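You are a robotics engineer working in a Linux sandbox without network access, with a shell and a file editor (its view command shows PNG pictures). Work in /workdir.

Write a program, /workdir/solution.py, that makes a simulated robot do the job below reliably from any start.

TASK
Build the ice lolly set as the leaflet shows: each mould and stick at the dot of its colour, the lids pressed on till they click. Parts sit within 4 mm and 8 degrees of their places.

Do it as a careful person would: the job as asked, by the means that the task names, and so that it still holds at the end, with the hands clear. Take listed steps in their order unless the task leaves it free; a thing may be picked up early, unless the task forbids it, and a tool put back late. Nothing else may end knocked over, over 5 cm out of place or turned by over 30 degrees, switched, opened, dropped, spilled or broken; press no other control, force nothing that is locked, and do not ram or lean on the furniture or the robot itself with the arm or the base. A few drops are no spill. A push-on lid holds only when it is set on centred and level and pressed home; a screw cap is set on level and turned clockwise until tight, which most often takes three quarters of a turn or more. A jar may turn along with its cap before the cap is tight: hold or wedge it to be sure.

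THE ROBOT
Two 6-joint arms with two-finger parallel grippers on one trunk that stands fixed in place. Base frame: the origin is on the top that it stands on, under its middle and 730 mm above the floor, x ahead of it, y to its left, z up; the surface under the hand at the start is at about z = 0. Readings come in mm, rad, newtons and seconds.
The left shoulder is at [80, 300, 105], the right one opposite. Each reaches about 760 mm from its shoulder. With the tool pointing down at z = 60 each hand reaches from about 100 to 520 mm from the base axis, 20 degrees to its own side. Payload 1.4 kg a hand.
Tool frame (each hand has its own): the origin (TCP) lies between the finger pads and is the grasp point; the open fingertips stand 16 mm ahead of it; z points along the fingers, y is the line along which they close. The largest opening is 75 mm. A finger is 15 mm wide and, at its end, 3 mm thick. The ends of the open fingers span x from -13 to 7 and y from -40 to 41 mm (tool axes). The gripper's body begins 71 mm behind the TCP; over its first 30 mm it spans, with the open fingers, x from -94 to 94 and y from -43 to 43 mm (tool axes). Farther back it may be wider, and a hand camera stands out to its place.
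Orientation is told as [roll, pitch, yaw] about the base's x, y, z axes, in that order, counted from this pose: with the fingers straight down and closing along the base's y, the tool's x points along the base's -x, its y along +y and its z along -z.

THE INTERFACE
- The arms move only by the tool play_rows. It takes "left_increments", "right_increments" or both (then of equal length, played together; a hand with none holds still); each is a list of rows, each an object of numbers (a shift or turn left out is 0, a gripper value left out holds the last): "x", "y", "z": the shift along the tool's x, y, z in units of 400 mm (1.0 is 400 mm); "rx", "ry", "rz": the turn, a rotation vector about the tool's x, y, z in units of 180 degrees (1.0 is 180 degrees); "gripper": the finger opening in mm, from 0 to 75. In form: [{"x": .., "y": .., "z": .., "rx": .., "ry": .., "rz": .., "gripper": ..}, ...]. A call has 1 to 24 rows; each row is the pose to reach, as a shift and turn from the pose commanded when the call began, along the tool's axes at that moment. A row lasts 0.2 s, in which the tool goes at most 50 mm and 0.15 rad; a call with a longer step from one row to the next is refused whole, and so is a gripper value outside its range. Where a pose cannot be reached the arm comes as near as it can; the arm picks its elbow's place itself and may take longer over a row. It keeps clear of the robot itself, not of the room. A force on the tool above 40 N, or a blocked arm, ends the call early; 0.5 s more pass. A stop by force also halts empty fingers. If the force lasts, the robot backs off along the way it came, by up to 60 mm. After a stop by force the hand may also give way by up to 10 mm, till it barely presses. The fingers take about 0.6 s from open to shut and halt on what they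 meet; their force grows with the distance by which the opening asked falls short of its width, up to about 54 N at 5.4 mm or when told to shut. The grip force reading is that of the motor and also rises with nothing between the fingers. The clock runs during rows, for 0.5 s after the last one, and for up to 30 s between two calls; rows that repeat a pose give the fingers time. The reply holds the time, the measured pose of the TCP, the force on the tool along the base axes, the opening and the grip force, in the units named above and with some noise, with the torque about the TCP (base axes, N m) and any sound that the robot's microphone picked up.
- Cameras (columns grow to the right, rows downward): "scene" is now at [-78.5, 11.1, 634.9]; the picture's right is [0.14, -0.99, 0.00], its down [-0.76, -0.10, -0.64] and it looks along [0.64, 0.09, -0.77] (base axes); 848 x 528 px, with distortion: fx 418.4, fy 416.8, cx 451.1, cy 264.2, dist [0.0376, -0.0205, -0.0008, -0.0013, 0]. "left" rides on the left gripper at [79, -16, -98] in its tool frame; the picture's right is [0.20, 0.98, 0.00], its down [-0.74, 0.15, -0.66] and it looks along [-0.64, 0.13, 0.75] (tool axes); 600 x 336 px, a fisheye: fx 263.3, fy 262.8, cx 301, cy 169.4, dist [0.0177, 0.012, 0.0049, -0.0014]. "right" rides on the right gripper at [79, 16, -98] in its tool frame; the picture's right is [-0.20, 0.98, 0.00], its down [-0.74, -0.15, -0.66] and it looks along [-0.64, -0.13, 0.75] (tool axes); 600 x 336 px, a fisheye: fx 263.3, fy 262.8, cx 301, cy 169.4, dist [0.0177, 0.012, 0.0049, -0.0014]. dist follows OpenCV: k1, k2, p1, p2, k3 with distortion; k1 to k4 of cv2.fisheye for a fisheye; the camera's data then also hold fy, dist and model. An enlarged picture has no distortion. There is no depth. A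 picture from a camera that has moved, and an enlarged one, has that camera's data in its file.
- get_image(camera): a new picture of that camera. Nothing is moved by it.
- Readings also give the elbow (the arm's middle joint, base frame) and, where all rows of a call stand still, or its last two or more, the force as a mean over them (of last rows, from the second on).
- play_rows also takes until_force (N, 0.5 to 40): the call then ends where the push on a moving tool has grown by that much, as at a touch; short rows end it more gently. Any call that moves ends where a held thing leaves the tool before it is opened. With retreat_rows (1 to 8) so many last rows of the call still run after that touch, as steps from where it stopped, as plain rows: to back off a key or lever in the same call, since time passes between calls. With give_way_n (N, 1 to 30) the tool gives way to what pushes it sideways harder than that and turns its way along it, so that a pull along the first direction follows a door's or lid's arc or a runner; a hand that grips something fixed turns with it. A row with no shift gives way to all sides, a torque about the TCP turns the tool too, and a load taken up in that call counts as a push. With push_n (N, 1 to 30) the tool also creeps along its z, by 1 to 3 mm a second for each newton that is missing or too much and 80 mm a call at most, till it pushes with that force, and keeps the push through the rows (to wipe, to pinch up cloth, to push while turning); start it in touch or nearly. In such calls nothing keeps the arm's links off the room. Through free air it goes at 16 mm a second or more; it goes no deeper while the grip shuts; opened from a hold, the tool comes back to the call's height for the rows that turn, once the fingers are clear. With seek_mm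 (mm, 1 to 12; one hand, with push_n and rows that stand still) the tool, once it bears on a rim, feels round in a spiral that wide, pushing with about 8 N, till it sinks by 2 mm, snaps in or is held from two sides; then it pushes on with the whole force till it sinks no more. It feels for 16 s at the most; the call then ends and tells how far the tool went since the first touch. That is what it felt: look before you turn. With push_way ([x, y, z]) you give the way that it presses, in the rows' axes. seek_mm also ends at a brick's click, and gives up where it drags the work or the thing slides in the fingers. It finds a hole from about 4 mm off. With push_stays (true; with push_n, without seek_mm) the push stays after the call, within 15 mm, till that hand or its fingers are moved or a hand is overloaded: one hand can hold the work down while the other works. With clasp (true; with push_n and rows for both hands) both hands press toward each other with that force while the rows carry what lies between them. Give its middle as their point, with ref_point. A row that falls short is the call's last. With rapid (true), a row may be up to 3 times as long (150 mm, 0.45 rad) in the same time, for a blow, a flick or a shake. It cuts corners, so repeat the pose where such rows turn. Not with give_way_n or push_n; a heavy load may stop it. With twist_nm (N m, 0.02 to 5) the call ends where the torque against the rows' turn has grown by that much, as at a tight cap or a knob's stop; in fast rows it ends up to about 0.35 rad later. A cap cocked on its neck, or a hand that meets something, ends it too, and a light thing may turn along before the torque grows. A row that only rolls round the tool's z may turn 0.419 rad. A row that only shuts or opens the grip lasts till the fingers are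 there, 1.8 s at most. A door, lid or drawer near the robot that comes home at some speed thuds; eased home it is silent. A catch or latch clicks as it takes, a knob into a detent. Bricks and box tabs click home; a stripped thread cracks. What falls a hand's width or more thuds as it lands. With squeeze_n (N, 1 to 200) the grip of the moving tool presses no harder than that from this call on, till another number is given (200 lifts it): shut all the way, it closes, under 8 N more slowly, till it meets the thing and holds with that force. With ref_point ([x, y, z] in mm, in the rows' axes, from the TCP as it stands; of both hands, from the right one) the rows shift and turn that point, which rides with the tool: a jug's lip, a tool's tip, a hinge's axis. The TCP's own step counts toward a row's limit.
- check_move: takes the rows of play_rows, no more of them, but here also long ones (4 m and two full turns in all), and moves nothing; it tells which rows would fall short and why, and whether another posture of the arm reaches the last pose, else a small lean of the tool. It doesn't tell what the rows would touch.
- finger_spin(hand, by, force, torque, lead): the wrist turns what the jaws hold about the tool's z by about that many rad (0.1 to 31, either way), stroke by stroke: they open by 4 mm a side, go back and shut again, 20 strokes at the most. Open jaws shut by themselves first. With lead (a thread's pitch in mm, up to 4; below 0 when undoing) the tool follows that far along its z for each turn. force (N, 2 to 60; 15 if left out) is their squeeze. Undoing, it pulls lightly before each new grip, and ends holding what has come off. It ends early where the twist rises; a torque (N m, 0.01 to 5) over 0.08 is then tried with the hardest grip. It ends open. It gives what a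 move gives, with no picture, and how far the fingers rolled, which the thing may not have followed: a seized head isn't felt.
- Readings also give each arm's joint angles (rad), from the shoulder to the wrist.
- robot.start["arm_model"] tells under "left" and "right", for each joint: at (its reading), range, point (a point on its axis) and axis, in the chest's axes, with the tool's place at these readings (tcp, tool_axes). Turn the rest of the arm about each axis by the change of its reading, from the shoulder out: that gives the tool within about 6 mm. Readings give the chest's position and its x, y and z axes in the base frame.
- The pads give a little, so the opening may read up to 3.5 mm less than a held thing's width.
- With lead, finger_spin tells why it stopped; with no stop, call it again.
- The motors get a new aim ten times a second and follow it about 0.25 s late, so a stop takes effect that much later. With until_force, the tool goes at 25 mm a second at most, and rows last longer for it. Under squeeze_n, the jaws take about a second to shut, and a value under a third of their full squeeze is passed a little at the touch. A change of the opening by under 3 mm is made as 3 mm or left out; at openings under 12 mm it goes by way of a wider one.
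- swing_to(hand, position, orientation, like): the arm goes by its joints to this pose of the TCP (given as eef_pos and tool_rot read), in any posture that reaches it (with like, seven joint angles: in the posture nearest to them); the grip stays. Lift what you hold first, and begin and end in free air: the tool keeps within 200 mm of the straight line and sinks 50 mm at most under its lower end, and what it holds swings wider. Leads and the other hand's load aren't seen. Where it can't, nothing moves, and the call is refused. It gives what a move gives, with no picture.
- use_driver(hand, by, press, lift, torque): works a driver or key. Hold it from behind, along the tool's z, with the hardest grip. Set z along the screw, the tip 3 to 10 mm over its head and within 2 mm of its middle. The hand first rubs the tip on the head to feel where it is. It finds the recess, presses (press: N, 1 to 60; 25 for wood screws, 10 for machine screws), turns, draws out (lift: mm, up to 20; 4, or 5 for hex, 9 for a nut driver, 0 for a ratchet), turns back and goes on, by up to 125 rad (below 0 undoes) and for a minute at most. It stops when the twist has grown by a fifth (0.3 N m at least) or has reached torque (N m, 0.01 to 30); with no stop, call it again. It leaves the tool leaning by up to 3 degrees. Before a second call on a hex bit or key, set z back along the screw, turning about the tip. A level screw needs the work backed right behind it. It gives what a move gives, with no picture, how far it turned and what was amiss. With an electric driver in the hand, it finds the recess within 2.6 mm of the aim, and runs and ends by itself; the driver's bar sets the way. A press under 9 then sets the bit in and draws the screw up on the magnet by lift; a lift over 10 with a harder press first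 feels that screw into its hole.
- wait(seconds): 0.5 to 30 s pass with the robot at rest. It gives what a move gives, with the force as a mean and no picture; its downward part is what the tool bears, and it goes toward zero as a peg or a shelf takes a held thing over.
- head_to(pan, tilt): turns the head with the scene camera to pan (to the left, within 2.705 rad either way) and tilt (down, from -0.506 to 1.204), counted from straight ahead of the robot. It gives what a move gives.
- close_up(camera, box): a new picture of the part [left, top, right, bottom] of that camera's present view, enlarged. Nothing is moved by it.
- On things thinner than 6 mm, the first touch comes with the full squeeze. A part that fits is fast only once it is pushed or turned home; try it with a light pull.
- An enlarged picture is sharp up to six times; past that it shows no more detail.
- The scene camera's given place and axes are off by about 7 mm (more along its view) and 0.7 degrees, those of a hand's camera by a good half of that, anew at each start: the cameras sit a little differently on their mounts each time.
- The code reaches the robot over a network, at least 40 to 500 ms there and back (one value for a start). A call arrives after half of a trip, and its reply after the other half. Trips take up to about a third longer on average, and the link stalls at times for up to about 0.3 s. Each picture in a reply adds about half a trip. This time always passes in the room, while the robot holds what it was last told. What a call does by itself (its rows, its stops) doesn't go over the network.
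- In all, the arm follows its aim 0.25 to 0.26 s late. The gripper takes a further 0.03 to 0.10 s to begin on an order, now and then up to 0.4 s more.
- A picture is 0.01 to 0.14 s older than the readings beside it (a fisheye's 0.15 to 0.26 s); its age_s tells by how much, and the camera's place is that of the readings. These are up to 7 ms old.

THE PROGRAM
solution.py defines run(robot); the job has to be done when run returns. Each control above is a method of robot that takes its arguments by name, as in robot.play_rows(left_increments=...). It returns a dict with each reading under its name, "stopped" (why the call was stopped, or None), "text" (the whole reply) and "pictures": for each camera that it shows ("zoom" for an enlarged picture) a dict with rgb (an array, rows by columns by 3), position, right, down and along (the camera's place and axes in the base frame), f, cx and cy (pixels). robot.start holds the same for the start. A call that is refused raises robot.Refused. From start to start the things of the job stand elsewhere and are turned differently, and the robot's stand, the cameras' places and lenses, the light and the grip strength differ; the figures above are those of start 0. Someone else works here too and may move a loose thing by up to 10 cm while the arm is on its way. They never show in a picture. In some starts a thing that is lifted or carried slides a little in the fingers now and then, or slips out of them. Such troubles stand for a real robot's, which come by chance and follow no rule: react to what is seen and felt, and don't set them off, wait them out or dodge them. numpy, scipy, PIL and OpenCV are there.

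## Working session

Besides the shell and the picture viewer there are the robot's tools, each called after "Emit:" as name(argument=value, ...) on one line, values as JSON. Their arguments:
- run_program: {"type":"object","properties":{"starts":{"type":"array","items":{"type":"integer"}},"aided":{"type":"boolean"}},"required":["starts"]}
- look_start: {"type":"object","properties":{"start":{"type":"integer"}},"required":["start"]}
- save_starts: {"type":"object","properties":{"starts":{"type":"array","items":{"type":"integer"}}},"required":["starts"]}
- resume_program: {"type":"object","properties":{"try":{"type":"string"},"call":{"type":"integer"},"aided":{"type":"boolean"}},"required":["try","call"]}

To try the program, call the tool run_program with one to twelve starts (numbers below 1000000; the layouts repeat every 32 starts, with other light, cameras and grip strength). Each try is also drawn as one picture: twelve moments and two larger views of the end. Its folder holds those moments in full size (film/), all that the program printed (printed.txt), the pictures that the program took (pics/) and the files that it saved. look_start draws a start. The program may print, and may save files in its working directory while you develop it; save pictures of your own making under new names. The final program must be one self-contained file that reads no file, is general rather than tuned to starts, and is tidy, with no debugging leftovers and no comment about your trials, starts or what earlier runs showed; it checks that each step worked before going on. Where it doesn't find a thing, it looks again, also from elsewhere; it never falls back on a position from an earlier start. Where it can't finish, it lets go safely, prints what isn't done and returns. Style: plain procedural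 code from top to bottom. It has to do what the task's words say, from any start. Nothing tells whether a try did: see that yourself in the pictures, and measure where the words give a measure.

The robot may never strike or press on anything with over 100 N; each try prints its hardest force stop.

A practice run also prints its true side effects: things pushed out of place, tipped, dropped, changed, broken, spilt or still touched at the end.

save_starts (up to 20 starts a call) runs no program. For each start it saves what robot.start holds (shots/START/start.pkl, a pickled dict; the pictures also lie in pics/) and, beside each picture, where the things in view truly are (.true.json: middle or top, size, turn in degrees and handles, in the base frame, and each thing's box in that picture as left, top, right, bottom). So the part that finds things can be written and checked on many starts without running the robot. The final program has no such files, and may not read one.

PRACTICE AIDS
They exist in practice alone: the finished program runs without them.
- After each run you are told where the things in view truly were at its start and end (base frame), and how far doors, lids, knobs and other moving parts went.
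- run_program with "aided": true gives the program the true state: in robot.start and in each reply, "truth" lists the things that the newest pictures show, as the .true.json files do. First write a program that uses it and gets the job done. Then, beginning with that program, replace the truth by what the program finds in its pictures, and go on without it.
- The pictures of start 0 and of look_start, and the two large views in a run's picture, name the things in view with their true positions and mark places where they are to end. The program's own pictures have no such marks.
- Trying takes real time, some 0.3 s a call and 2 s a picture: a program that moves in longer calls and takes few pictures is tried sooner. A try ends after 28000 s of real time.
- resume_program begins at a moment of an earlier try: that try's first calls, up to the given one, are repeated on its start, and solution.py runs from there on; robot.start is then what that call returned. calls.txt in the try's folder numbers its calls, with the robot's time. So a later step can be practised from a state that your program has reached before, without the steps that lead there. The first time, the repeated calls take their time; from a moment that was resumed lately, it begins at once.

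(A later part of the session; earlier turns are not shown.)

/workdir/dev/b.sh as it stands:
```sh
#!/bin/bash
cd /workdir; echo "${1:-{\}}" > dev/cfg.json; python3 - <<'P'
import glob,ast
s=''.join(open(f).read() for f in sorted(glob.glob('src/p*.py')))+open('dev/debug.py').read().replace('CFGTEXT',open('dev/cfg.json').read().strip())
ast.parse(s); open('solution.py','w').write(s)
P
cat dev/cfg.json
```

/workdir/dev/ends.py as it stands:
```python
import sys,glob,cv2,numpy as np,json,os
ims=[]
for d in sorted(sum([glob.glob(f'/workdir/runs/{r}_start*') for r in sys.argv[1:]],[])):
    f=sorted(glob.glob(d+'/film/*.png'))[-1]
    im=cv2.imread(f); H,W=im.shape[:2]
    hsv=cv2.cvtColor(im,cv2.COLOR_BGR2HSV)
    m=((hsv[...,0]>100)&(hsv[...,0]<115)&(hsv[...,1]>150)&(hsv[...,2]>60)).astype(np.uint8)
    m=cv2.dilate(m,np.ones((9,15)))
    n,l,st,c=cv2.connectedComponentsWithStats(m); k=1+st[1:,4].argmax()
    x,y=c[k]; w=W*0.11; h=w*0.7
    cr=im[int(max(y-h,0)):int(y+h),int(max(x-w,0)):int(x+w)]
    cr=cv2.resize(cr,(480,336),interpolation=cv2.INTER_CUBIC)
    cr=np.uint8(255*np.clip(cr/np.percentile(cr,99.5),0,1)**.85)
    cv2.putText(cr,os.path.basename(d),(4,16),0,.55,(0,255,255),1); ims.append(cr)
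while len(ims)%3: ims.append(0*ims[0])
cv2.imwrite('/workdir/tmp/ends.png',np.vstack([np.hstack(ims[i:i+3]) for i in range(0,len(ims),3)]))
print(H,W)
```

Emit:
run_program(starts=[195,196,197,198,199,203,204,205,206,207,209,210])

```text
start 195: the program ran to its end; ended at 1094 s after 893 calls; force stops 0; side effects: none; picture: runs/066_start195/film.png
truly, at the start (base frame, mm): lolly stand base middle [373.0, -4.0, 13.0], turned -93.0 degrees; end frame middle [371.0, -357.0, 43.0], turned -18.0 degrees; end frame middle [433.0, -377.0, 43.0], turned -18.0 degrees; mould deck middle [372.0, -256.0, 24.0], turned -18.0 degrees; lolly mould middle [390.0, 368.0, 47.0], turned 0.0 degrees; lolly stick middle [443.0, 294.0, 58.0], turned 0.0 degrees; lolly mould middle [593.0, 366.0, 38.0], turned -46.0 degrees; lolly stick middle [337.0, 294.0, 58.0], turned 0.0 degrees; lolly mould middle [355.0, 467.0, 38.0], turned -18.0 degrees; lolly stick middle [499.0, 294.0, 58.0], turned 0.0 degrees; lolly mould middle [444.0, 368.0, 47.0], turned 0.0 degrees; lolly stick middle [391.0, 294.0, 58.0], turned 0.0 degrees; lolly mould middle [289.0, 431.0, 38.0], turned -36.0 degrees; lolly stick middle [283.0, 294.0, 58.0], turned 0.0 degrees; lolly filler middle [653.0, -282.0, 32.0], turned -179.0 degrees; drip lid middle [336.0, 216.0, 17.0], turned 0.0 degrees
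truly, at the end (base frame, mm): lolly stand base middle [373.0, -4.0, 13.0], turned -93.0 degrees; end frame middle [379.0, 128.0, 46.0], turned 87.0 degrees; end frame middle [366.0, -136.0, 46.0], turned 87.0 degrees; mould deck middle [372.0, -4.0, 65.0], turned -93.0 degrees; lolly mould middle [377.0, 96.0, 50.0], turned -93.0 degrees; lolly stick middle [377.0, 96.0, 85.0], turned -92.0 degrees; lolly mould middle [375.0, 55.0, 50.0], turned -93.0 degrees; lolly stick middle [375.0, 56.0, 85.0], turned -93.0 degrees; lolly mould middle [373.0, 15.0, 50.0], turned -93.0 degrees; lolly stick middle [373.0, 16.0, 85.0], turned -92.0 degrees; lolly mould middle [371.0, -25.0, 50.0], turned -93.0 degrees; lolly stick middle [372.0, -25.0, 85.0], turned -93.0 degrees; lolly mould middle [369.0, -64.0, 50.0], turned -92.0 degrees; lolly stick middle [369.0, -65.0, 85.0], turned -93.0 degrees; lolly filler middle [367.0, -106.0, 66.0], turned -113.0 degrees; drip lid middle [369.0, -64.0, 89.0], turned -93.0 degrees
Trying again: the purple mould is not where it was
Trying again: the yellow stick is not in its place
Trying again: the purple stick is not in its place
Trying again: the orange stick is not in its place
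Trying again: the orange stick is not in its place
Trying again: the orange stick is not where it was
Trying again: the green stick is not in its place
Trying again: the green stick is not where it was
The set is built.

start 196: the program ran to its end; ended at 819 s after 806 calls; force stops 0; side effects: none; picture: runs/066_start196/film.png
truly, at the start (base frame, mm): lolly stand base middle [382.0, -1.0, 13.0], turned -92.0 degrees; end frame middle [379.0, -353.0, 43.0], turned -17.0 degrees; end frame middle [441.0, -372.0, 43.0], turned -17.0 degrees; mould deck middle [379.0, -252.0, 24.0], turned -17.0 degrees; lolly mould middle [390.0, 368.0, 47.0], turned 0.0 degrees; lolly stick middle [443.0, 294.0, 58.0], turned 0.0 degrees; lolly mould middle [505.0, 421.0, 38.0], turned -13.0 degrees; lolly stick middle [337.0, 294.0, 58.0], turned 0.0 degrees; lolly mould middle [336.0, 368.0, 47.0], turned 0.0 degrees; lolly stick middle [499.0, 294.0, 58.0], turned 0.0 degrees; lolly mould middle [444.0, 368.0, 47.0], turned 0.0 degrees; lolly stick middle [391.0, 294.0, 58.0], turned 0.0 degrees; lolly mould middle [241.0, 352.0, 38.0], turned -10.0 degrees; lolly stick middle [283.0, 294.0, 58.0], turned 0.0 degrees; lolly filler middle [474.0, -90.0, 32.0], turned 110.0 degrees; drip lid middle [336.0, 216.0, 17.0], turned 0.0 degrees
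truly, at the end (base frame, mm): lolly stand base middle [382.0, -1.0, 13.0], turned -92.0 degrees; end frame middle [376.0, -133.0, 46.0], turned 88.0 degrees; end frame middle [387.0, 131.0, 46.0], turned 88.0 degrees; mould deck middle [381.0, 0.0, 65.0], turned -92.0 degrees; lolly mould middle [385.0, 100.0, 50.0], turned -92.0 degrees; lolly stick middle [385.0, 101.0, 85.0], turned -92.0 degrees; lolly mould middle [383.0, 60.0, 50.0], turned -92.0 degrees; lolly stick middle [383.0, 60.0, 85.0], turned -92.0 degrees; lolly mould middle [382.0, 20.0, 50.0], turned -92.0 degrees; lolly stick middle [381.0, 20.0, 85.0], turned -93.0 degrees; lolly mould middle [380.0, -20.0, 50.0], turned -92.0 degrees; lolly stick middle [380.0, -19.0, 85.0], turned -92.0 degrees; lolly mould middle [379.0, -60.0, 50.0], turned -92.0 degrees; lolly stick middle [378.0, -60.0, 85.0], turned -92.0 degrees; lolly filler middle [377.0, -102.0, 66.0], turned 94.0 degrees; drip lid middle [379.0, -60.0, 89.0], turned -93.0 degrees
The set is built.

start 197: the program ran to its end; ended at 910 s after 807 calls; force stops 0; side effects: none; picture: runs/066_start197/film.png
truly, at the start (base frame, mm): lolly stand base middle [379.0, -19.0, 13.0], turned -97.0 degrees; end frame middle [387.0, -332.0, 43.0], turned -3.0 degrees; end frame middle [452.0, -336.0, 43.0], turned -3.0 degrees; mould deck middle [363.0, -235.0, 24.0], turned -3.0 degrees; lolly mould middle [388.0, 436.0, 38.0], turned -54.0 degrees; lolly stick middle [443.0, 294.0, 58.0], turned 0.0 degrees; lolly mould middle [519.0, 438.0, 19.0], turned 11.0 degrees; lolly stick middle [337.0, 294.0, 58.0], turned 0.0 degrees; lolly mould middle [336.0, 368.0, 47.0], turned 0.0 degrees; lolly stick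 middle [499.0, 294.0, 58.0], turned 0.0 degrees; lolly mould middle [444.0, 368.0, 47.0], turned 0.0 degrees; lolly stick middle [391.0, 294.0, 58.0], turned 0.0 degrees; lolly mould middle [220.0, 347.0, 38.0], turned -8.0 degrees; lolly stick middle [283.0, 294.0, 58.0], turned 0.0 degrees; lolly filler middle [483.0, -59.0, 32.0], turned 13.0 degrees; drip lid middle [336.0, 216.0, 17.0], turned 0.0 degrees
truly, at the end (base frame, mm): lolly stand base middle [378.0, -20.0, 13.0], turned -97.0 degrees; end frame middle [394.0, 112.0, 46.0], turned 83.0 degrees; end frame middle [362.0, -150.0, 46.0], turned 83.0 degrees; mould deck middle [377.0, -19.0, 65.0], turned -97.0 degrees; lolly mould middle [389.0, 80.0, 50.0], turned -97.0 degrees; lolly stick middle [389.0, 81.0, 85.0], turned -97.0 degrees; lolly mould middle [385.0, 40.0, 50.0], turned -97.0 degrees; lolly stick middle [385.0, 41.0, 85.0], turned -97.0 degrees; lolly mould middle [380.0, 1.0, 50.0], turned -97.0 degrees; lolly stick middle [380.0, 1.0, 85.0], turned -96.0 degrees; lolly mould middle [374.0, -38.0, 50.0], turned -97.0 degrees; lolly stick middle [374.0, -38.0, 85.0], turned -96.0 degrees; lolly mould middle [370.0, -78.0, 50.0], turned -97.0 degrees; lolly stick middle [370.0, -79.0, 85.0], turned -97.0 degrees; lolly filler middle [365.0, -119.0, 66.0], turned -1.0 degrees; drip lid middle [374.0, -38.0, 89.0], turned -97.0 degrees
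The set is built.

start 198: the program ran to its end; ended at 1001 s after 936 calls; force stops 0; side effects: none; picture: runs/066_start198/film.png
truly, at the start (base frame, mm): lolly stand base middle [329.0, 48.0, 13.0], turned -90.0 degrees; end frame middle [370.0, -266.0, 43.0], turned 0.0 degrees; end frame middle [435.0, -266.0, 43.0], turned 0.0 degrees; mould deck middle [340.0, -170.0, 24.0], turned 0.0 degrees; lolly mould middle [340.0, 418.0, 47.0], turned 0.0 degrees; lolly stick middle [393.0, 344.0, 58.0], turned 0.0 degrees; lolly mould middle [490.0, 471.0, 38.0], turned 23.0 degrees; lolly stick middle [287.0, 344.0, 58.0], turned 0.0 degrees; lolly mould middle [305.0, 486.0, 11.0], turned 172.0 degrees; lolly stick middle [449.0, 344.0, 58.0], turned 0.0 degrees; lolly mould middle [372.0, 476.0, 38.0], turned 113.0 degrees; lolly stick middle [341.0, 344.0, 58.0], turned 0.0 degrees; lolly mould middle [157.0, 443.0, 19.0], turned 90.0 degrees; lolly stick middle [233.0, 344.0, 58.0], turned 0.0 degrees; lolly filler middle [393.0, -368.0, 32.0], turned -95.0 degrees; drip lid middle [286.0, 266.0, 17.0], turned 0.0 degrees
truly, at the end (base frame, mm): lolly stand base middle [329.0, 48.0, 13.0], turned -90.0 degrees; end frame middle [329.0, 180.0, 46.0], turned 90.0 degrees; end frame middle [330.0, -84.0, 46.0], turned 90.0 degrees; mould deck middle [330.0, 48.0, 65.0], turned -90.0 degrees; lolly mould middle [330.0, 147.0, 50.0], turned -90.0 degrees; lolly stick middle [330.0, 147.0, 85.0], turned -89.0 degrees; lolly mould middle [330.0, 107.0, 50.0], turned -90.0 degrees; lolly stick middle [330.0, 107.0, 85.0], turned -90.0 degrees; lolly mould middle [330.0, 67.0, 50.0], turned 90.0 degrees; lolly stick middle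 [330.0, 67.0, 85.0], turned -89.0 degrees; lolly mould middle [330.0, 27.0, 50.0], turned 90.0 degrees; lolly stick middle [330.0, 27.0, 85.0], turned -89.0 degrees; lolly mould middle [331.0, -13.0, 50.0], turned -90.0 degrees; lolly stick middle [331.0, -13.0, 85.0], turned -89.0 degrees; lolly filler middle [331.0, -55.0, 66.0], turned -27.0 degrees; drip lid middle [330.0, 27.0, 89.0], turned -90.0 degrees
Trying again: the red mould is not where it was
The set is built.

start 199: the program ran to its end; ended at 1269 s after 840 calls; force stops 0; side effects: none; picture: runs/066_start199/film.png
truly, at the start (base frame, mm): lolly stand base middle [412.0, 4.0, 13.0], turned -89.0 degrees; end frame middle [401.0, -314.0, 43.0], turned 6.0 degrees; end frame middle [465.0, -307.0, 43.0], turned 6.0 degrees; mould deck middle [361.0, -221.0, 24.0], turned 6.0 degrees; lolly mould middle [392.0, 466.0, 38.0], turned -142.0 degrees; lolly stick middle [430.0, 291.0, 58.0], turned 2.0 degrees; lolly mould middle [567.0, 373.0, 38.0], turned -14.0 degrees; lolly stick middle [324.0, 288.0, 58.0], turned 2.0 degrees; lolly mould middle [312.0, 412.0, 38.0], turned 175.0 degrees; lolly stick middle [486.0, 293.0, 58.0], turned 2.0 degrees; lolly mould middle [429.0, 365.0, 47.0], turned 2.0 degrees; lolly stick middle [378.0, 290.0, 58.0], turned 2.0 degrees; lolly mould middle [238.0, 410.0, 38.0], turned 147.0 degrees; lolly stick middle [270.0, 287.0, 58.0], turned 2.0 degrees; lolly filler middle [346.0, -342.0, 41.0], turned -21.0 degrees; drip lid middle [325.0, 210.0, 17.0], turned 2.0 degrees
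truly, at the end (base frame, mm): lolly stand base middle [412.0, 4.0, 13.0], turned -89.0 degrees; end frame middle [408.0, 136.0, 46.0], turned 91.0 degrees; end frame middle [414.0, -127.0, 46.0], turned 91.0 degrees; mould deck middle [411.0, 5.0, 65.0], turned -89.0 degrees; lolly mould middle [409.0, 104.0, 50.0], turned 91.0 degrees; lolly stick middle [409.0, 104.0, 85.0], turned -88.0 degrees; lolly mould middle [410.0, 65.0, 50.0], turned -89.0 degrees; lolly stick middle [409.0, 65.0, 85.0], turned -88.0 degrees; lolly mould middle [411.0, 25.0, 50.0], turned 91.0 degrees; lolly stick middle [411.0, 24.0, 85.0], turned -88.0 degrees; lolly mould middle [412.0, -15.0, 50.0], turned -89.0 degrees; lolly stick middle [413.0, -15.0, 85.0], turned -88.0 degrees; lolly mould middle [413.0, -55.0, 50.0], turned 91.0 degrees; lolly stick middle [413.0, -56.0, 85.0], turned -89.0 degrees; lolly filler middle [414.0, -98.0, 66.0], turned 152.0 degrees; drip lid middle [412.0, -15.0, 89.0], turned -89.0 degrees
The set is built.

start 203: the program ran to its end; ended at 869 s after 842 calls; force stops 0; side effects: none; picture: runs/066_start203/film.png
truly, at the start (base frame, mm): lolly stand base middle [380.0, 0.0, 13.0], turned -90.0 degrees; end frame middle [415.0, -346.0, 43.0], turned 1.0 degrees; end frame middle [480.0, -344.0, 43.0], turned 1.0 degrees; mould deck middle [382.0, -251.0, 24.0], turned 1.0 degrees; lolly mould middle [390.0, 368.0, 47.0], turned 0.0 degrees; lolly stick middle [443.0, 294.0, 58.0], turned 0.0 degrees; lolly mould middle [498.0, 368.0, 47.0], turned 0.0 degrees; lolly stick middle [337.0, 294.0, 58.0], turned 0.0 degrees; lolly mould middle [336.0, 368.0, 47.0], turned 0.0 degrees; lolly stick middle [499.0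, 294.0, 58.0], turned 0.0 degrees; lolly mould middle [436.0, 441.0, 38.0], turned -33.0 degrees; lolly stick middle [391.0, 294.0, 58.0], turned 0.0 degrees; lolly mould middle [255.0, 442.0, 38.0], turned -33.0 degrees; lolly stick middle [283.0, 294.0, 58.0], turned 0.0 degrees; lolly filler middle [504.0, -96.0, 32.0], turned 126.0 degrees; drip lid middle [336.0, 216.0, 17.0], turned 0.0 degrees
truly, at the end (base frame, mm): lolly stand base middle [380.0, 0.0, 13.0], turned -90.0 degrees; end frame middle [380.0, 132.0, 46.0], turned 90.0 degrees; end frame middle [380.0, -132.0, 46.0], turned 90.0 degrees; mould deck middle [380.0, 0.0, 65.0], turned -90.0 degrees; lolly mould middle [380.0, 100.0, 50.0], turned -90.0 degrees; lolly stick middle [380.0, 100.0, 85.0], turned -90.0 degrees; lolly mould middle [381.0, 59.0, 50.0], turned -90.0 degrees; lolly stick middle [380.0, 59.0, 85.0], turned -90.0 degrees; lolly mould middle [380.0, 20.0, 50.0], turned -90.0 degrees; lolly stick middle [380.0, 20.0, 85.0], turned -91.0 degrees; lolly mould middle [380.0, -20.0, 50.0], turned -90.0 degrees; lolly stick middle [381.0, -20.0, 85.0], turned -90.0 degrees; lolly mould middle [380.0, -60.0, 50.0], turned -90.0 degrees; lolly stick middle [380.0, -60.0, 85.0], turned -91.0 degrees; lolly filler middle [380.0, -102.0, 66.0], turned 116.0 degrees; drip lid middle [380.0, -20.0, 89.0], turned -90.0 degrees
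Trying again: the white lid has moved
The set is built.

start 204: the program ran to its end; ended at 876 s after 773 calls; force stops 0; side effects: none; picture: runs/066_start204/film.png
truly, at the start (base frame, mm): lolly stand base middle [372.0, 12.0, 13.0], turned -89.0 degrees; end frame middle [411.0, -334.0, 43.0], turned -4.0 degrees; end frame middle [476.0, -338.0, 43.0], turned -4.0 degrees; mould deck middle [387.0, -236.0, 24.0], turned -4.0 degrees; lolly mould middle [390.0, 368.0, 47.0], turned 0.0 degrees; lolly stick middle [443.0, 294.0, 58.0], turned 0.0 degrees; lolly mould middle [539.0, 345.0, 38.0], turned -160.0 degrees; lolly stick middle [337.0, 294.0, 58.0], turned 0.0 degrees; lolly mould middle [336.0, 368.0, 47.0], turned 0.0 degrees; lolly stick middle [499.0, 294.0, 58.0], turned 0.0 degrees; lolly mould middle [444.0, 368.0, 47.0], turned 0.0 degrees; lolly stick middle [391.0, 294.0, 58.0], turned 0.0 degrees; lolly mould middle [223.0, 352.0, 38.0], turned -120.0 degrees; lolly stick middle [283.0, 294.0, 58.0], turned 0.0 degrees; lolly filler middle [335.0, -367.0, 41.0], turned 38.0 degrees; drip lid middle [336.0, 216.0, 17.0], turned 0.0 degrees
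truly, at the end (base frame, mm): lolly stand base middle [372.0, 12.0, 13.0], turned -89.0 degrees; end frame middle [369.0, 144.0, 46.0], turned 91.0 degrees; end frame middle [374.0, -120.0, 46.0], turned 91.0 degrees; mould deck middle [371.0, 11.0, 65.0], turned -89.0 degrees; lolly mould middle [369.0, 111.0, 50.0], turned -89.0 degrees; lolly stick middle [369.0, 111.0, 85.0], turned -88.0 degrees; lolly mould middle [371.0, 71.0, 50.0], turned 91.0 degrees; lolly stick middle [371.0, 71.0, 85.0], turned -88.0 degrees; lolly mould middle [371.0, 31.0, 50.0], turned -89.0 degrees; lolly stick middle [371.0, 31.0, 85.0], turned -89.0 degrees; lolly mould middle [372.0, -8.0, 50.0], turned -89.0 degrees; lolly stick middle [373.0, -8.0, 85.0], turned -88.0 degrees; lolly mould middle [372.0, -49.0, 50.0], turned 91.0 degrees; lolly stick middle [372.0, -49.0, 85.0], turned -89.0 degrees; lolly filler middle [374.0, -91.0, 66.0], turned -152.0 degrees; drip lid middle [372.0, -8.0, 89.0], turned -89.0 degrees
The set is built.

start 205: the program ran to its end; ended at 855 s after 806 calls; force stops 0; side effects: none; picture: runs/066_start205/film.png
truly, at the start (base frame, mm): lolly stand base middle [413.0, 6.0, 13.0], turned -77.0 degrees; end frame middle [416.0, -339.0, 43.0], turned 2.0 degrees; end frame middle [481.0, -336.0, 43.0], turned 2.0 degrees; mould deck middle [382.0, -244.0, 24.0], turned 2.0 degrees; lolly mould middle [390.0, 368.0, 47.0], turned 0.0 degrees; lolly stick middle [443.0, 294.0, 58.0], turned 0.0 degrees; lolly mould middle [566.0, 314.0, 38.0], turned 103.0 degrees; lolly stick middle [337.0, 294.0, 58.0], turned 0.0 degrees; lolly mould middle [341.0, 418.0, 38.0], turned -179.0 degrees; lolly stick middle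 [499.0, 294.0, 58.0], turned 0.0 degrees; lolly mould middle [476.0, 450.0, 38.0], turned -137.0 degrees; lolly stick middle [391.0, 294.0, 58.0], turned 0.0 degrees; lolly mould middle [282.0, 368.0, 47.0], turned 0.0 degrees; lolly stick middle [283.0, 294.0, 58.0], turned 0.0 degrees; lolly filler middle [601.0, -276.0, 32.0], turned -118.0 degrees; drip lid middle [336.0, 216.0, 17.0], turned 0.0 degrees
truly, at the end (base frame, mm): lolly stand base middle [413.0, 6.0, 13.0], turned -77.0 degrees; end frame middle [384.0, 135.0, 46.0], turned 103.0 degrees; end frame middle [443.0, -123.0, 46.0], turned 103.0 degrees; mould deck middle [414.0, 6.0, 65.0], turned -77.0 degrees; lolly mould middle [392.0, 103.0, 50.0], turned -77.0 degrees; lolly stick middle [393.0, 103.0, 85.0], turned -76.0 degrees; lolly mould middle [400.0, 64.0, 50.0], turned 103.0 degrees; lolly stick middle [401.0, 64.0, 85.0], turned -77.0 degrees; lolly mould middle [409.0, 25.0, 50.0], turned 103.0 degrees; lolly stick middle [410.0, 25.0, 85.0], turned -77.0 degrees; lolly mould middle [418.0, -14.0, 50.0], turned 103.0 degrees; lolly stick middle [418.0, -14.0, 85.0], turned -78.0 degrees; lolly mould middle [427.0, -53.0, 50.0], turned -77.0 degrees; lolly stick middle [426.0, -53.0, 85.0], turned -78.0 degrees; lolly filler middle [437.0, -94.0, 66.0], turned -38.0 degrees; drip lid middle [427.0, -53.0, 89.0], turned -78.0 degrees
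The set is built.

start 206: the program ran to its end; ended at 868 s after 834 calls; force stops 0; side effects: none; picture: runs/066_start206/film.png
truly, at the start (base frame, mm): lolly stand base middle [393.0, -5.0, 13.0], turned -85.0 degrees; end frame middle [379.0, -340.0, 43.0], turned -8.0 degrees; end frame middle [443.0, -349.0, 43.0], turned -8.0 degrees; mould deck middle [362.0, -241.0, 24.0], turned -8.0 degrees; lolly mould middle [390.0, 368.0, 47.0], turned 0.0 degrees; lolly stick middle [443.0, 294.0, 58.0], turned 0.0 degrees; lolly mould middle [533.0, 439.0, 11.0], turned 66.0 degrees; lolly stick middle [337.0, 294.0, 58.0], turned 0.0 degrees; lolly mould middle [336.0, 368.0, 47.0], turned 0.0 degrees; lolly stick middle [499.0, 294.0, 58.0], turned 0.0 degrees; lolly mould middle [444.0, 368.0, 47.0], turned 0.0 degrees; lolly stick middle [391.0, 294.0, 58.0], turned 0.0 degrees; lolly mould middle [259.0, 447.0, 38.0], turned -153.0 degrees; lolly stick middle [283.0, 294.0, 58.0], turned 0.0 degrees; lolly filler middle [546.0, -305.0, 32.0], turned -53.0 degrees; drip lid middle [335.0, 249.0, 17.0], turned 81.0 degrees
truly, at the end (base frame, mm): lolly stand base middle [393.0, -5.0, 13.0], turned -85.0 degrees; end frame middle [382.0, 127.0, 46.0], turned 95.0 degrees; end frame middle [404.0, -136.0, 46.0], turned 95.0 degrees; mould deck middle [393.0, -4.0, 65.0], turned -85.0 degrees; lolly mould middle [385.0, 96.0, 50.0], turned -85.0 degrees; lolly stick middle [384.0, 96.0, 85.0], turned -84.0 degrees; lolly mould middle [388.0, 56.0, 50.0], turned -85.0 degrees; lolly stick middle [388.0, 56.0, 85.0], turned -85.0 degrees; lolly mould middle [391.0, 16.0, 50.0], turned -85.0 degrees; lolly stick middle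 [391.0, 16.0, 85.0], turned -84.0 degrees; lolly mould middle [395.0, -24.0, 50.0], turned -85.0 degrees; lolly stick middle [395.0, -24.0, 85.0], turned -86.0 degrees; lolly mould middle [398.0, -64.0, 50.0], turned 95.0 degrees; lolly stick middle [398.0, -64.0, 85.0], turned -85.0 degrees; lolly filler middle [401.0, -106.0, 66.0], turned 20.0 degrees; drip lid middle [391.0, 16.0, 89.0], turned 95.0 degrees
Trying again: the white lid is not where it was
The set is built.

start 207: the program ran to its end; ended at 1065 s after 807 calls; force stops 0; side effects: none; picture: runs/066_start207/film.png
truly, at the start (base frame, mm): lolly stand base middle [372.0, 7.0, 13.0], turned -94.0 degrees; end frame middle [413.0, -325.0, 43.0], turned 13.0 degrees; end frame middle [476.0, -311.0, 43.0], turned 13.0 degrees; mould deck middle [362.0, -238.0, 24.0], turned 13.0 degrees; lolly mould middle [390.0, 368.0, 47.0], turned 0.0 degrees; lolly stick middle [443.0, 294.0, 58.0], turned 0.0 degrees; lolly mould middle [478.0, 432.0, 38.0], turned 95.0 degrees; lolly stick middle [337.0, 294.0, 58.0], turned 0.0 degrees; lolly mould middle [336.0, 368.0, 47.0], turned 0.0 degrees; lolly stick middle [499.0, 294.0, 58.0], turned 0.0 degrees; lolly mould middle [444.0, 368.0, 47.0], turned 0.0 degrees; lolly stick middle [391.0, 294.0, 58.0], turned 0.0 degrees; lolly mould middle [226.0, 397.0, 38.0], turned -159.0 degrees; lolly stick middle [283.0, 294.0, 58.0], turned 0.0 degrees; lolly filler middle [475.0, 50.0, 32.0], turned -141.0 degrees; drip lid middle [336.0, 216.0, 17.0], turned 0.0 degrees
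truly, at the end (base frame, mm): lolly stand base middle [371.0, 7.0, 13.0], turned -94.0 degrees; end frame middle [381.0, 138.0, 46.0], turned 86.0 degrees; end frame middle [361.0, -125.0, 46.0], turned 86.0 degrees; mould deck middle [370.0, 6.0, 65.0], turned -94.0 degrees; lolly mould middle [378.0, 105.0, 50.0], turned -94.0 degrees; lolly stick middle [377.0, 105.0, 85.0], turned -93.0 degrees; lolly mould middle [374.0, 65.0, 50.0], turned 86.0 degrees; lolly stick middle [374.0, 66.0, 85.0], turned -94.0 degrees; lolly mould middle [371.0, 26.0, 50.0], turned -94.0 degrees; lolly stick middle [371.0, 25.0, 85.0], turned -94.0 degrees; lolly mould middle [369.0, -14.0, 50.0], turned -94.0 degrees; lolly stick middle [368.0, -14.0, 85.0], turned -94.0 degrees; lolly mould middle [365.0, -54.0, 50.0], turned 86.0 degrees; lolly stick middle [365.0, -54.0, 85.0], turned -94.0 degrees; lolly filler middle [364.0, -95.0, 66.0], turned -155.0 degrees; drip lid middle [369.0, -14.0, 89.0], turned -95.0 degrees
Trying again: the white lid lies badly in the fingers
The set is built.

start 209: the program ran to its end; ended at 865 s after 800 calls; force stops 0; side effects: none; picture: runs/066_start209/film.png
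truly, at the start (base frame, mm): lolly stand base middle [382.0, 9.0, 13.0], turned -93.0 degrees; end frame middle [409.0, -317.0, 43.0], turned 5.0 degrees; end frame middle [474.0, -312.0, 43.0], turned 5.0 degrees; mould deck middle [371.0, -224.0, 24.0], turned 5.0 degrees; lolly mould middle [390.0, 368.0, 47.0], turned 0.0 degrees; lolly stick middle [443.0, 294.0, 58.0], turned 0.0 degrees; lolly mould middle [589.0, 383.0, 11.0], turned 35.0 degrees; lolly stick middle [337.0, 294.0, 58.0], turned 0.0 degrees; lolly mould middle [336.0, 368.0, 47.0], turned 0.0 degrees; lolly stick middle [499.0, 294.0, 58.0], turned 0.0 degrees; lolly mould middle [440.0, 431.0, 38.0], turned -156.0 degrees; lolly stick middle [391.0, 294.0, 58.0], turned 0.0 degrees; lolly mould middle [282.0, 434.0, 38.0], turned 69.0 degrees; lolly stick middle [283.0, 294.0, 58.0], turned 0.0 degrees; lolly filler middle [308.0, -293.0, 41.0], turned -85.0 degrees; drip lid middle [336.0, 216.0, 17.0], turned 0.0 degrees
truly, at the end (base frame, mm): lolly stand base middle [382.0, 9.0, 13.0], turned -93.0 degrees; end frame middle [388.0, 141.0, 46.0], turned 87.0 degrees; end frame middle [377.0, -123.0, 46.0], turned 87.0 degrees; mould deck middle [383.0, 9.0, 65.0], turned -93.0 degrees; lolly mould middle [388.0, 109.0, 50.0], turned -93.0 degrees; lolly stick middle [388.0, 109.0, 85.0], turned -92.0 degrees; lolly mould middle [385.0, 69.0, 50.0], turned -93.0 degrees; lolly stick middle [385.0, 68.0, 85.0], turned -92.0 degrees; lolly mould middle [384.0, 29.0, 50.0], turned -93.0 degrees; lolly stick middle [384.0, 29.0, 85.0], turned -92.0 degrees; lolly mould middle [382.0, -11.0, 50.0], turned 87.0 degrees; lolly stick middle [383.0, -11.0, 85.0], turned -93.0 degrees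; lolly mould middle [380.0, -51.0, 50.0], turned -93.0 degrees; lolly stick middle [381.0, -52.0, 85.0], turned -92.0 degrees; lolly filler middle [378.0, -94.0, 66.0], turned -78.0 degrees; drip lid middle [382.0, -11.0, 89.0], turned -93.0 degrees
Trying again: the white lid is not where it was
The set is built.

start 210: the program ran to its end; ended at 967 s after 879 calls; force stops 0; side effects: none; picture: runs/066_start210/film.png
truly, at the start (base frame, mm): lolly stand base middle [389.0, -7.0, 13.0], turned -88.0 degrees; end frame middle [387.0, -358.0, 43.0], turned -9.0 degrees; end frame middle [452.0, -368.0, 43.0], turned -9.0 degrees; mould deck middle [372.0, -258.0, 24.0], turned -9.0 degrees; lolly mould middle [374.0, 441.0, 38.0], turned 93.0 degrees; lolly stick middle [443.0, 294.0, 58.0], turned 0.0 degrees; lolly stick middle [337.0, 294.0, 58.0], turned 0.0 degrees; lolly mould middle [336.0, 368.0, 47.0], turned 0.0 degrees; lolly stick middle [499.0, 294.0, 58.0], turned 0.0 degrees; lolly mould middle [459.0, 441.0, 11.0], turned -98.0 degrees; lolly stick middle [391.0, 294.0, 58.0], turned 0.0 degrees; lolly mould middle [229.0, 377.0, 38.0], turned 65.0 degrees; lolly stick middle [283.0, 294.0, 58.0], turned 0.0 degrees; lolly filler middle [493.0, -349.0, 41.0], turned -102.0 degrees; drip lid middle [336.0, 216.0, 17.0], turned 0.0 degrees; drip lid middle [390.0, 216.0, 17.0], turned 0.0 degrees
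truly, at the end (base frame, mm): lolly stand base middle [389.0, -7.0, 13.0], turned -88.0 degrees; end frame middle [384.0, 125.0, 46.0], turned 92.0 degrees; end frame middle [394.0, -139.0, 46.0], turned 92.0 degrees; mould deck middle [390.0, -8.0, 65.0], turned -88.0 degrees; lolly mould middle [386.0, 92.0, 50.0], turned -88.0 degrees; lolly stick middle [386.0, 91.0, 85.0], turned -87.0 degrees; lolly mould middle [388.0, 52.0, 50.0], turned 92.0 degrees; lolly stick middle [388.0, 52.0, 85.0], turned -87.0 degrees; lolly mould middle [389.0, 12.0, 50.0], turned -88.0 degrees; lolly stick middle [390.0, 12.0, 85.0], turned -87.0 degrees; lolly mould middle [391.0, -28.0, 50.0], turned -88.0 degrees; lolly stick middle [391.0, -29.0, 85.0], turned -87.0 degrees; lolly mould middle [392.0, -68.0, 50.0], turned -88.0 degrees; lolly stick middle [392.0, -68.0, 85.0], turned -87.0 degrees; lolly filler middle [394.0, -109.0, 66.0], turned -32.0 degrees; drip lid middle [391.0, -28.0, 89.0], turned -87.0 degrees
The set is built.
```

```bash
cd /workdir; python3 dev/ends.py 066; cat runs/066_start195/printed.txt; grep -n " wait" runs/066_start195/calls.txt | tail -9; cat dev/around.py
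```

```text
400 640
Trying again: the purple mould is not where it was
Trying again: the yellow stick is not in its place
Trying again: the purple stick is not in its place
Trying again: the orange stick is not in its place
Trying again: the orange stick is not in its place
Trying again: the orange stick is not where it was
Trying again: the green stick is not in its place
Trying again: the green stick is not where it was
The set is built.
179:179 249.0 s wait
567:567 711.0 s wait
634:634 787.9 s wait
755:755 922.5 s wait
791:791 963.8 s wait
799:799 978.5 s wait
841:841 1026.3 s wait
849:849 1040.7 s wait
892:892 1090.1 s wait
import sys,glob,os,cv2,numpy as np
def call_pics(run):
    d=glob.glob(f'/workdir/runs/{run}*')[0]
    calls=[int(l.split()[0]) for l in open(d+'/calls.txt') if l.split()[-1] in('get_image','close_up')]
    fs=sorted([f for f in glob.glob(d+'/pics/*.png') if not os.path.basename(f).startswith('000')],key=lambda f:int(os.path.basename(f).split('_')[0]))
    return dict(zip(calls,fs))
run,a,b=sys.argv[1],int(sys.argv[2]),int(sys.argv[3])
ims=[]
for c,f in call_pics(run).items():
    if a<=c<=b:
        im=cv2.imread(f); s=min(400/im.shape[1],280/im.shape[0]); im=cv2.resize(im,None,fx=s,fy=s,interpolation=cv2.INTER_AREA)
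        im=np.uint8(255*np.clip(im/np.percentile(im,99.5),0,1)**.8)
        o=np.zeros((280,400,3),np.uint8); o[:im.shape[0],:im.shape[1]]=im
        cv2.putText(o,str(c),(4,18),0,.6,(0,255,255),2); ims.append(o)
while len(ims)%4: ims.append(0*ims[0])
cv2.imwrite('/workdir/tmp/a.png',np.vstack([np.hstack(ims[i:i+4]) for i in range(0,len(ims),4)]))
```

View /workdir/tmp/ends.png

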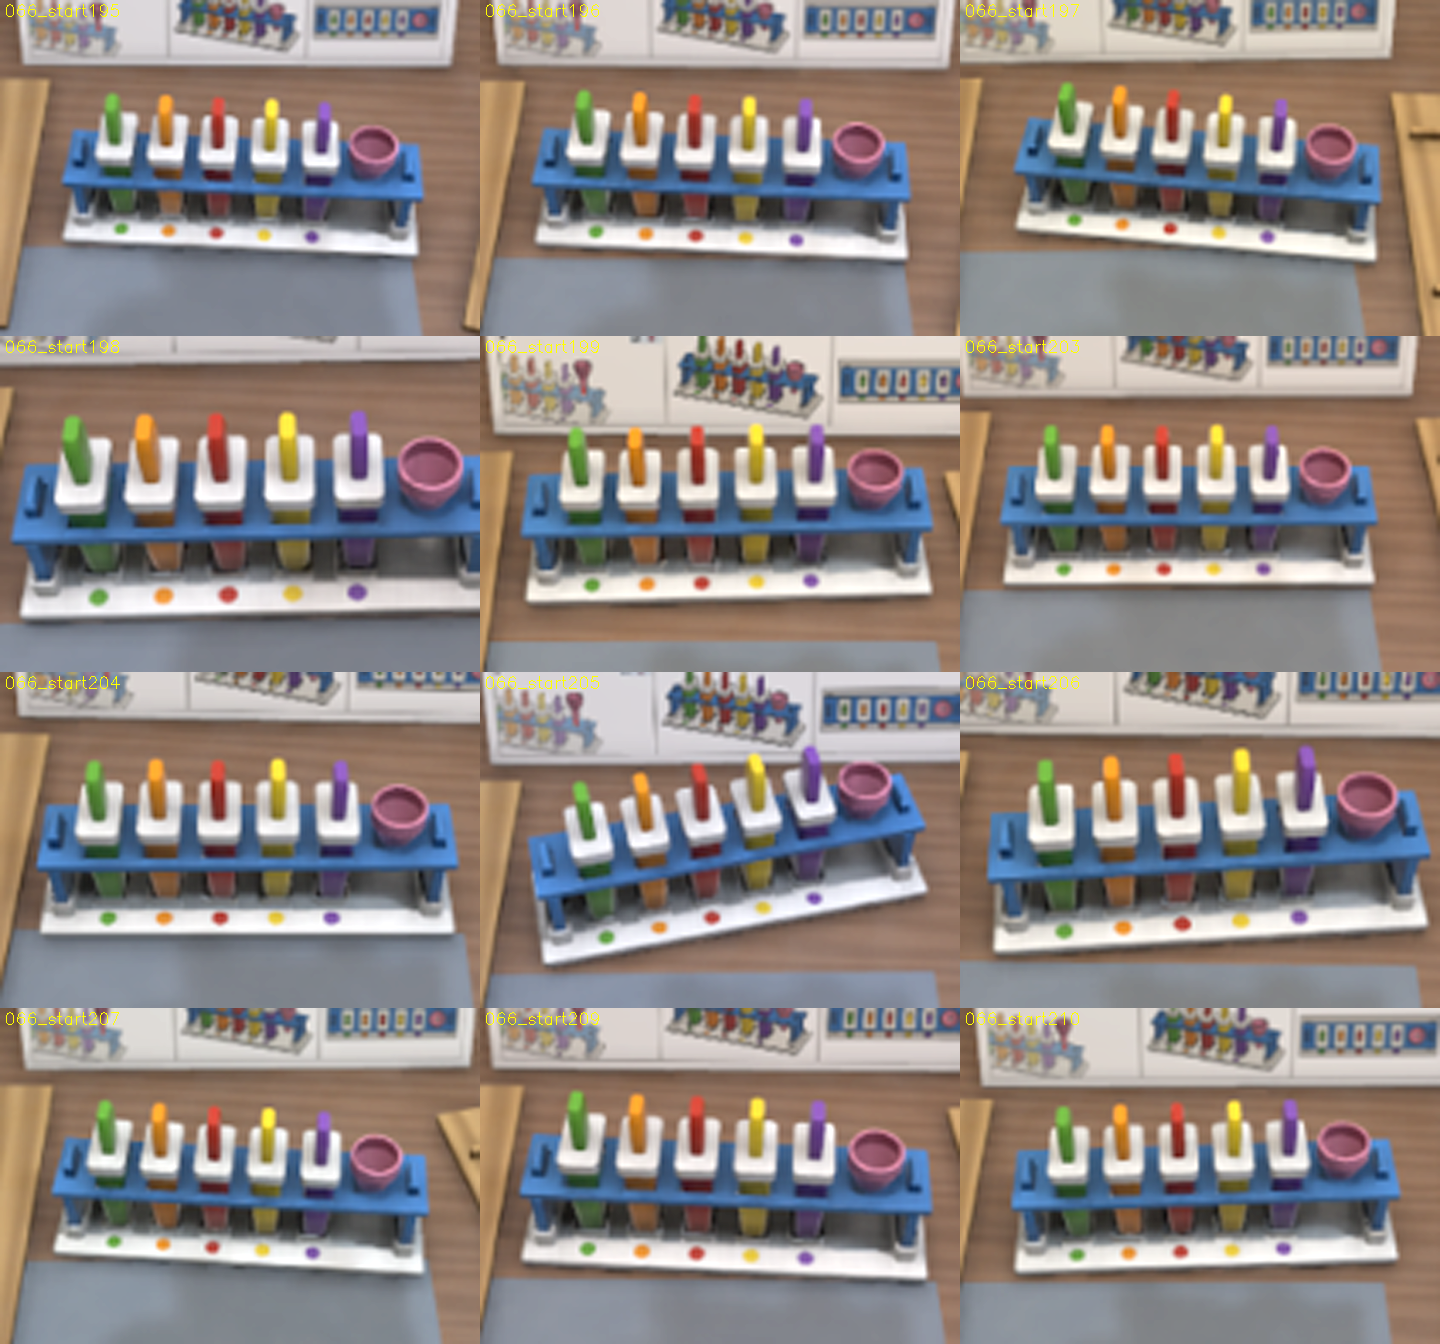

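```bash
cd /workdir; python3 dev/around.py 066_start195 740 850; dev/b.sh '{"keep":1}'
```

```text
{"keep":1}
```

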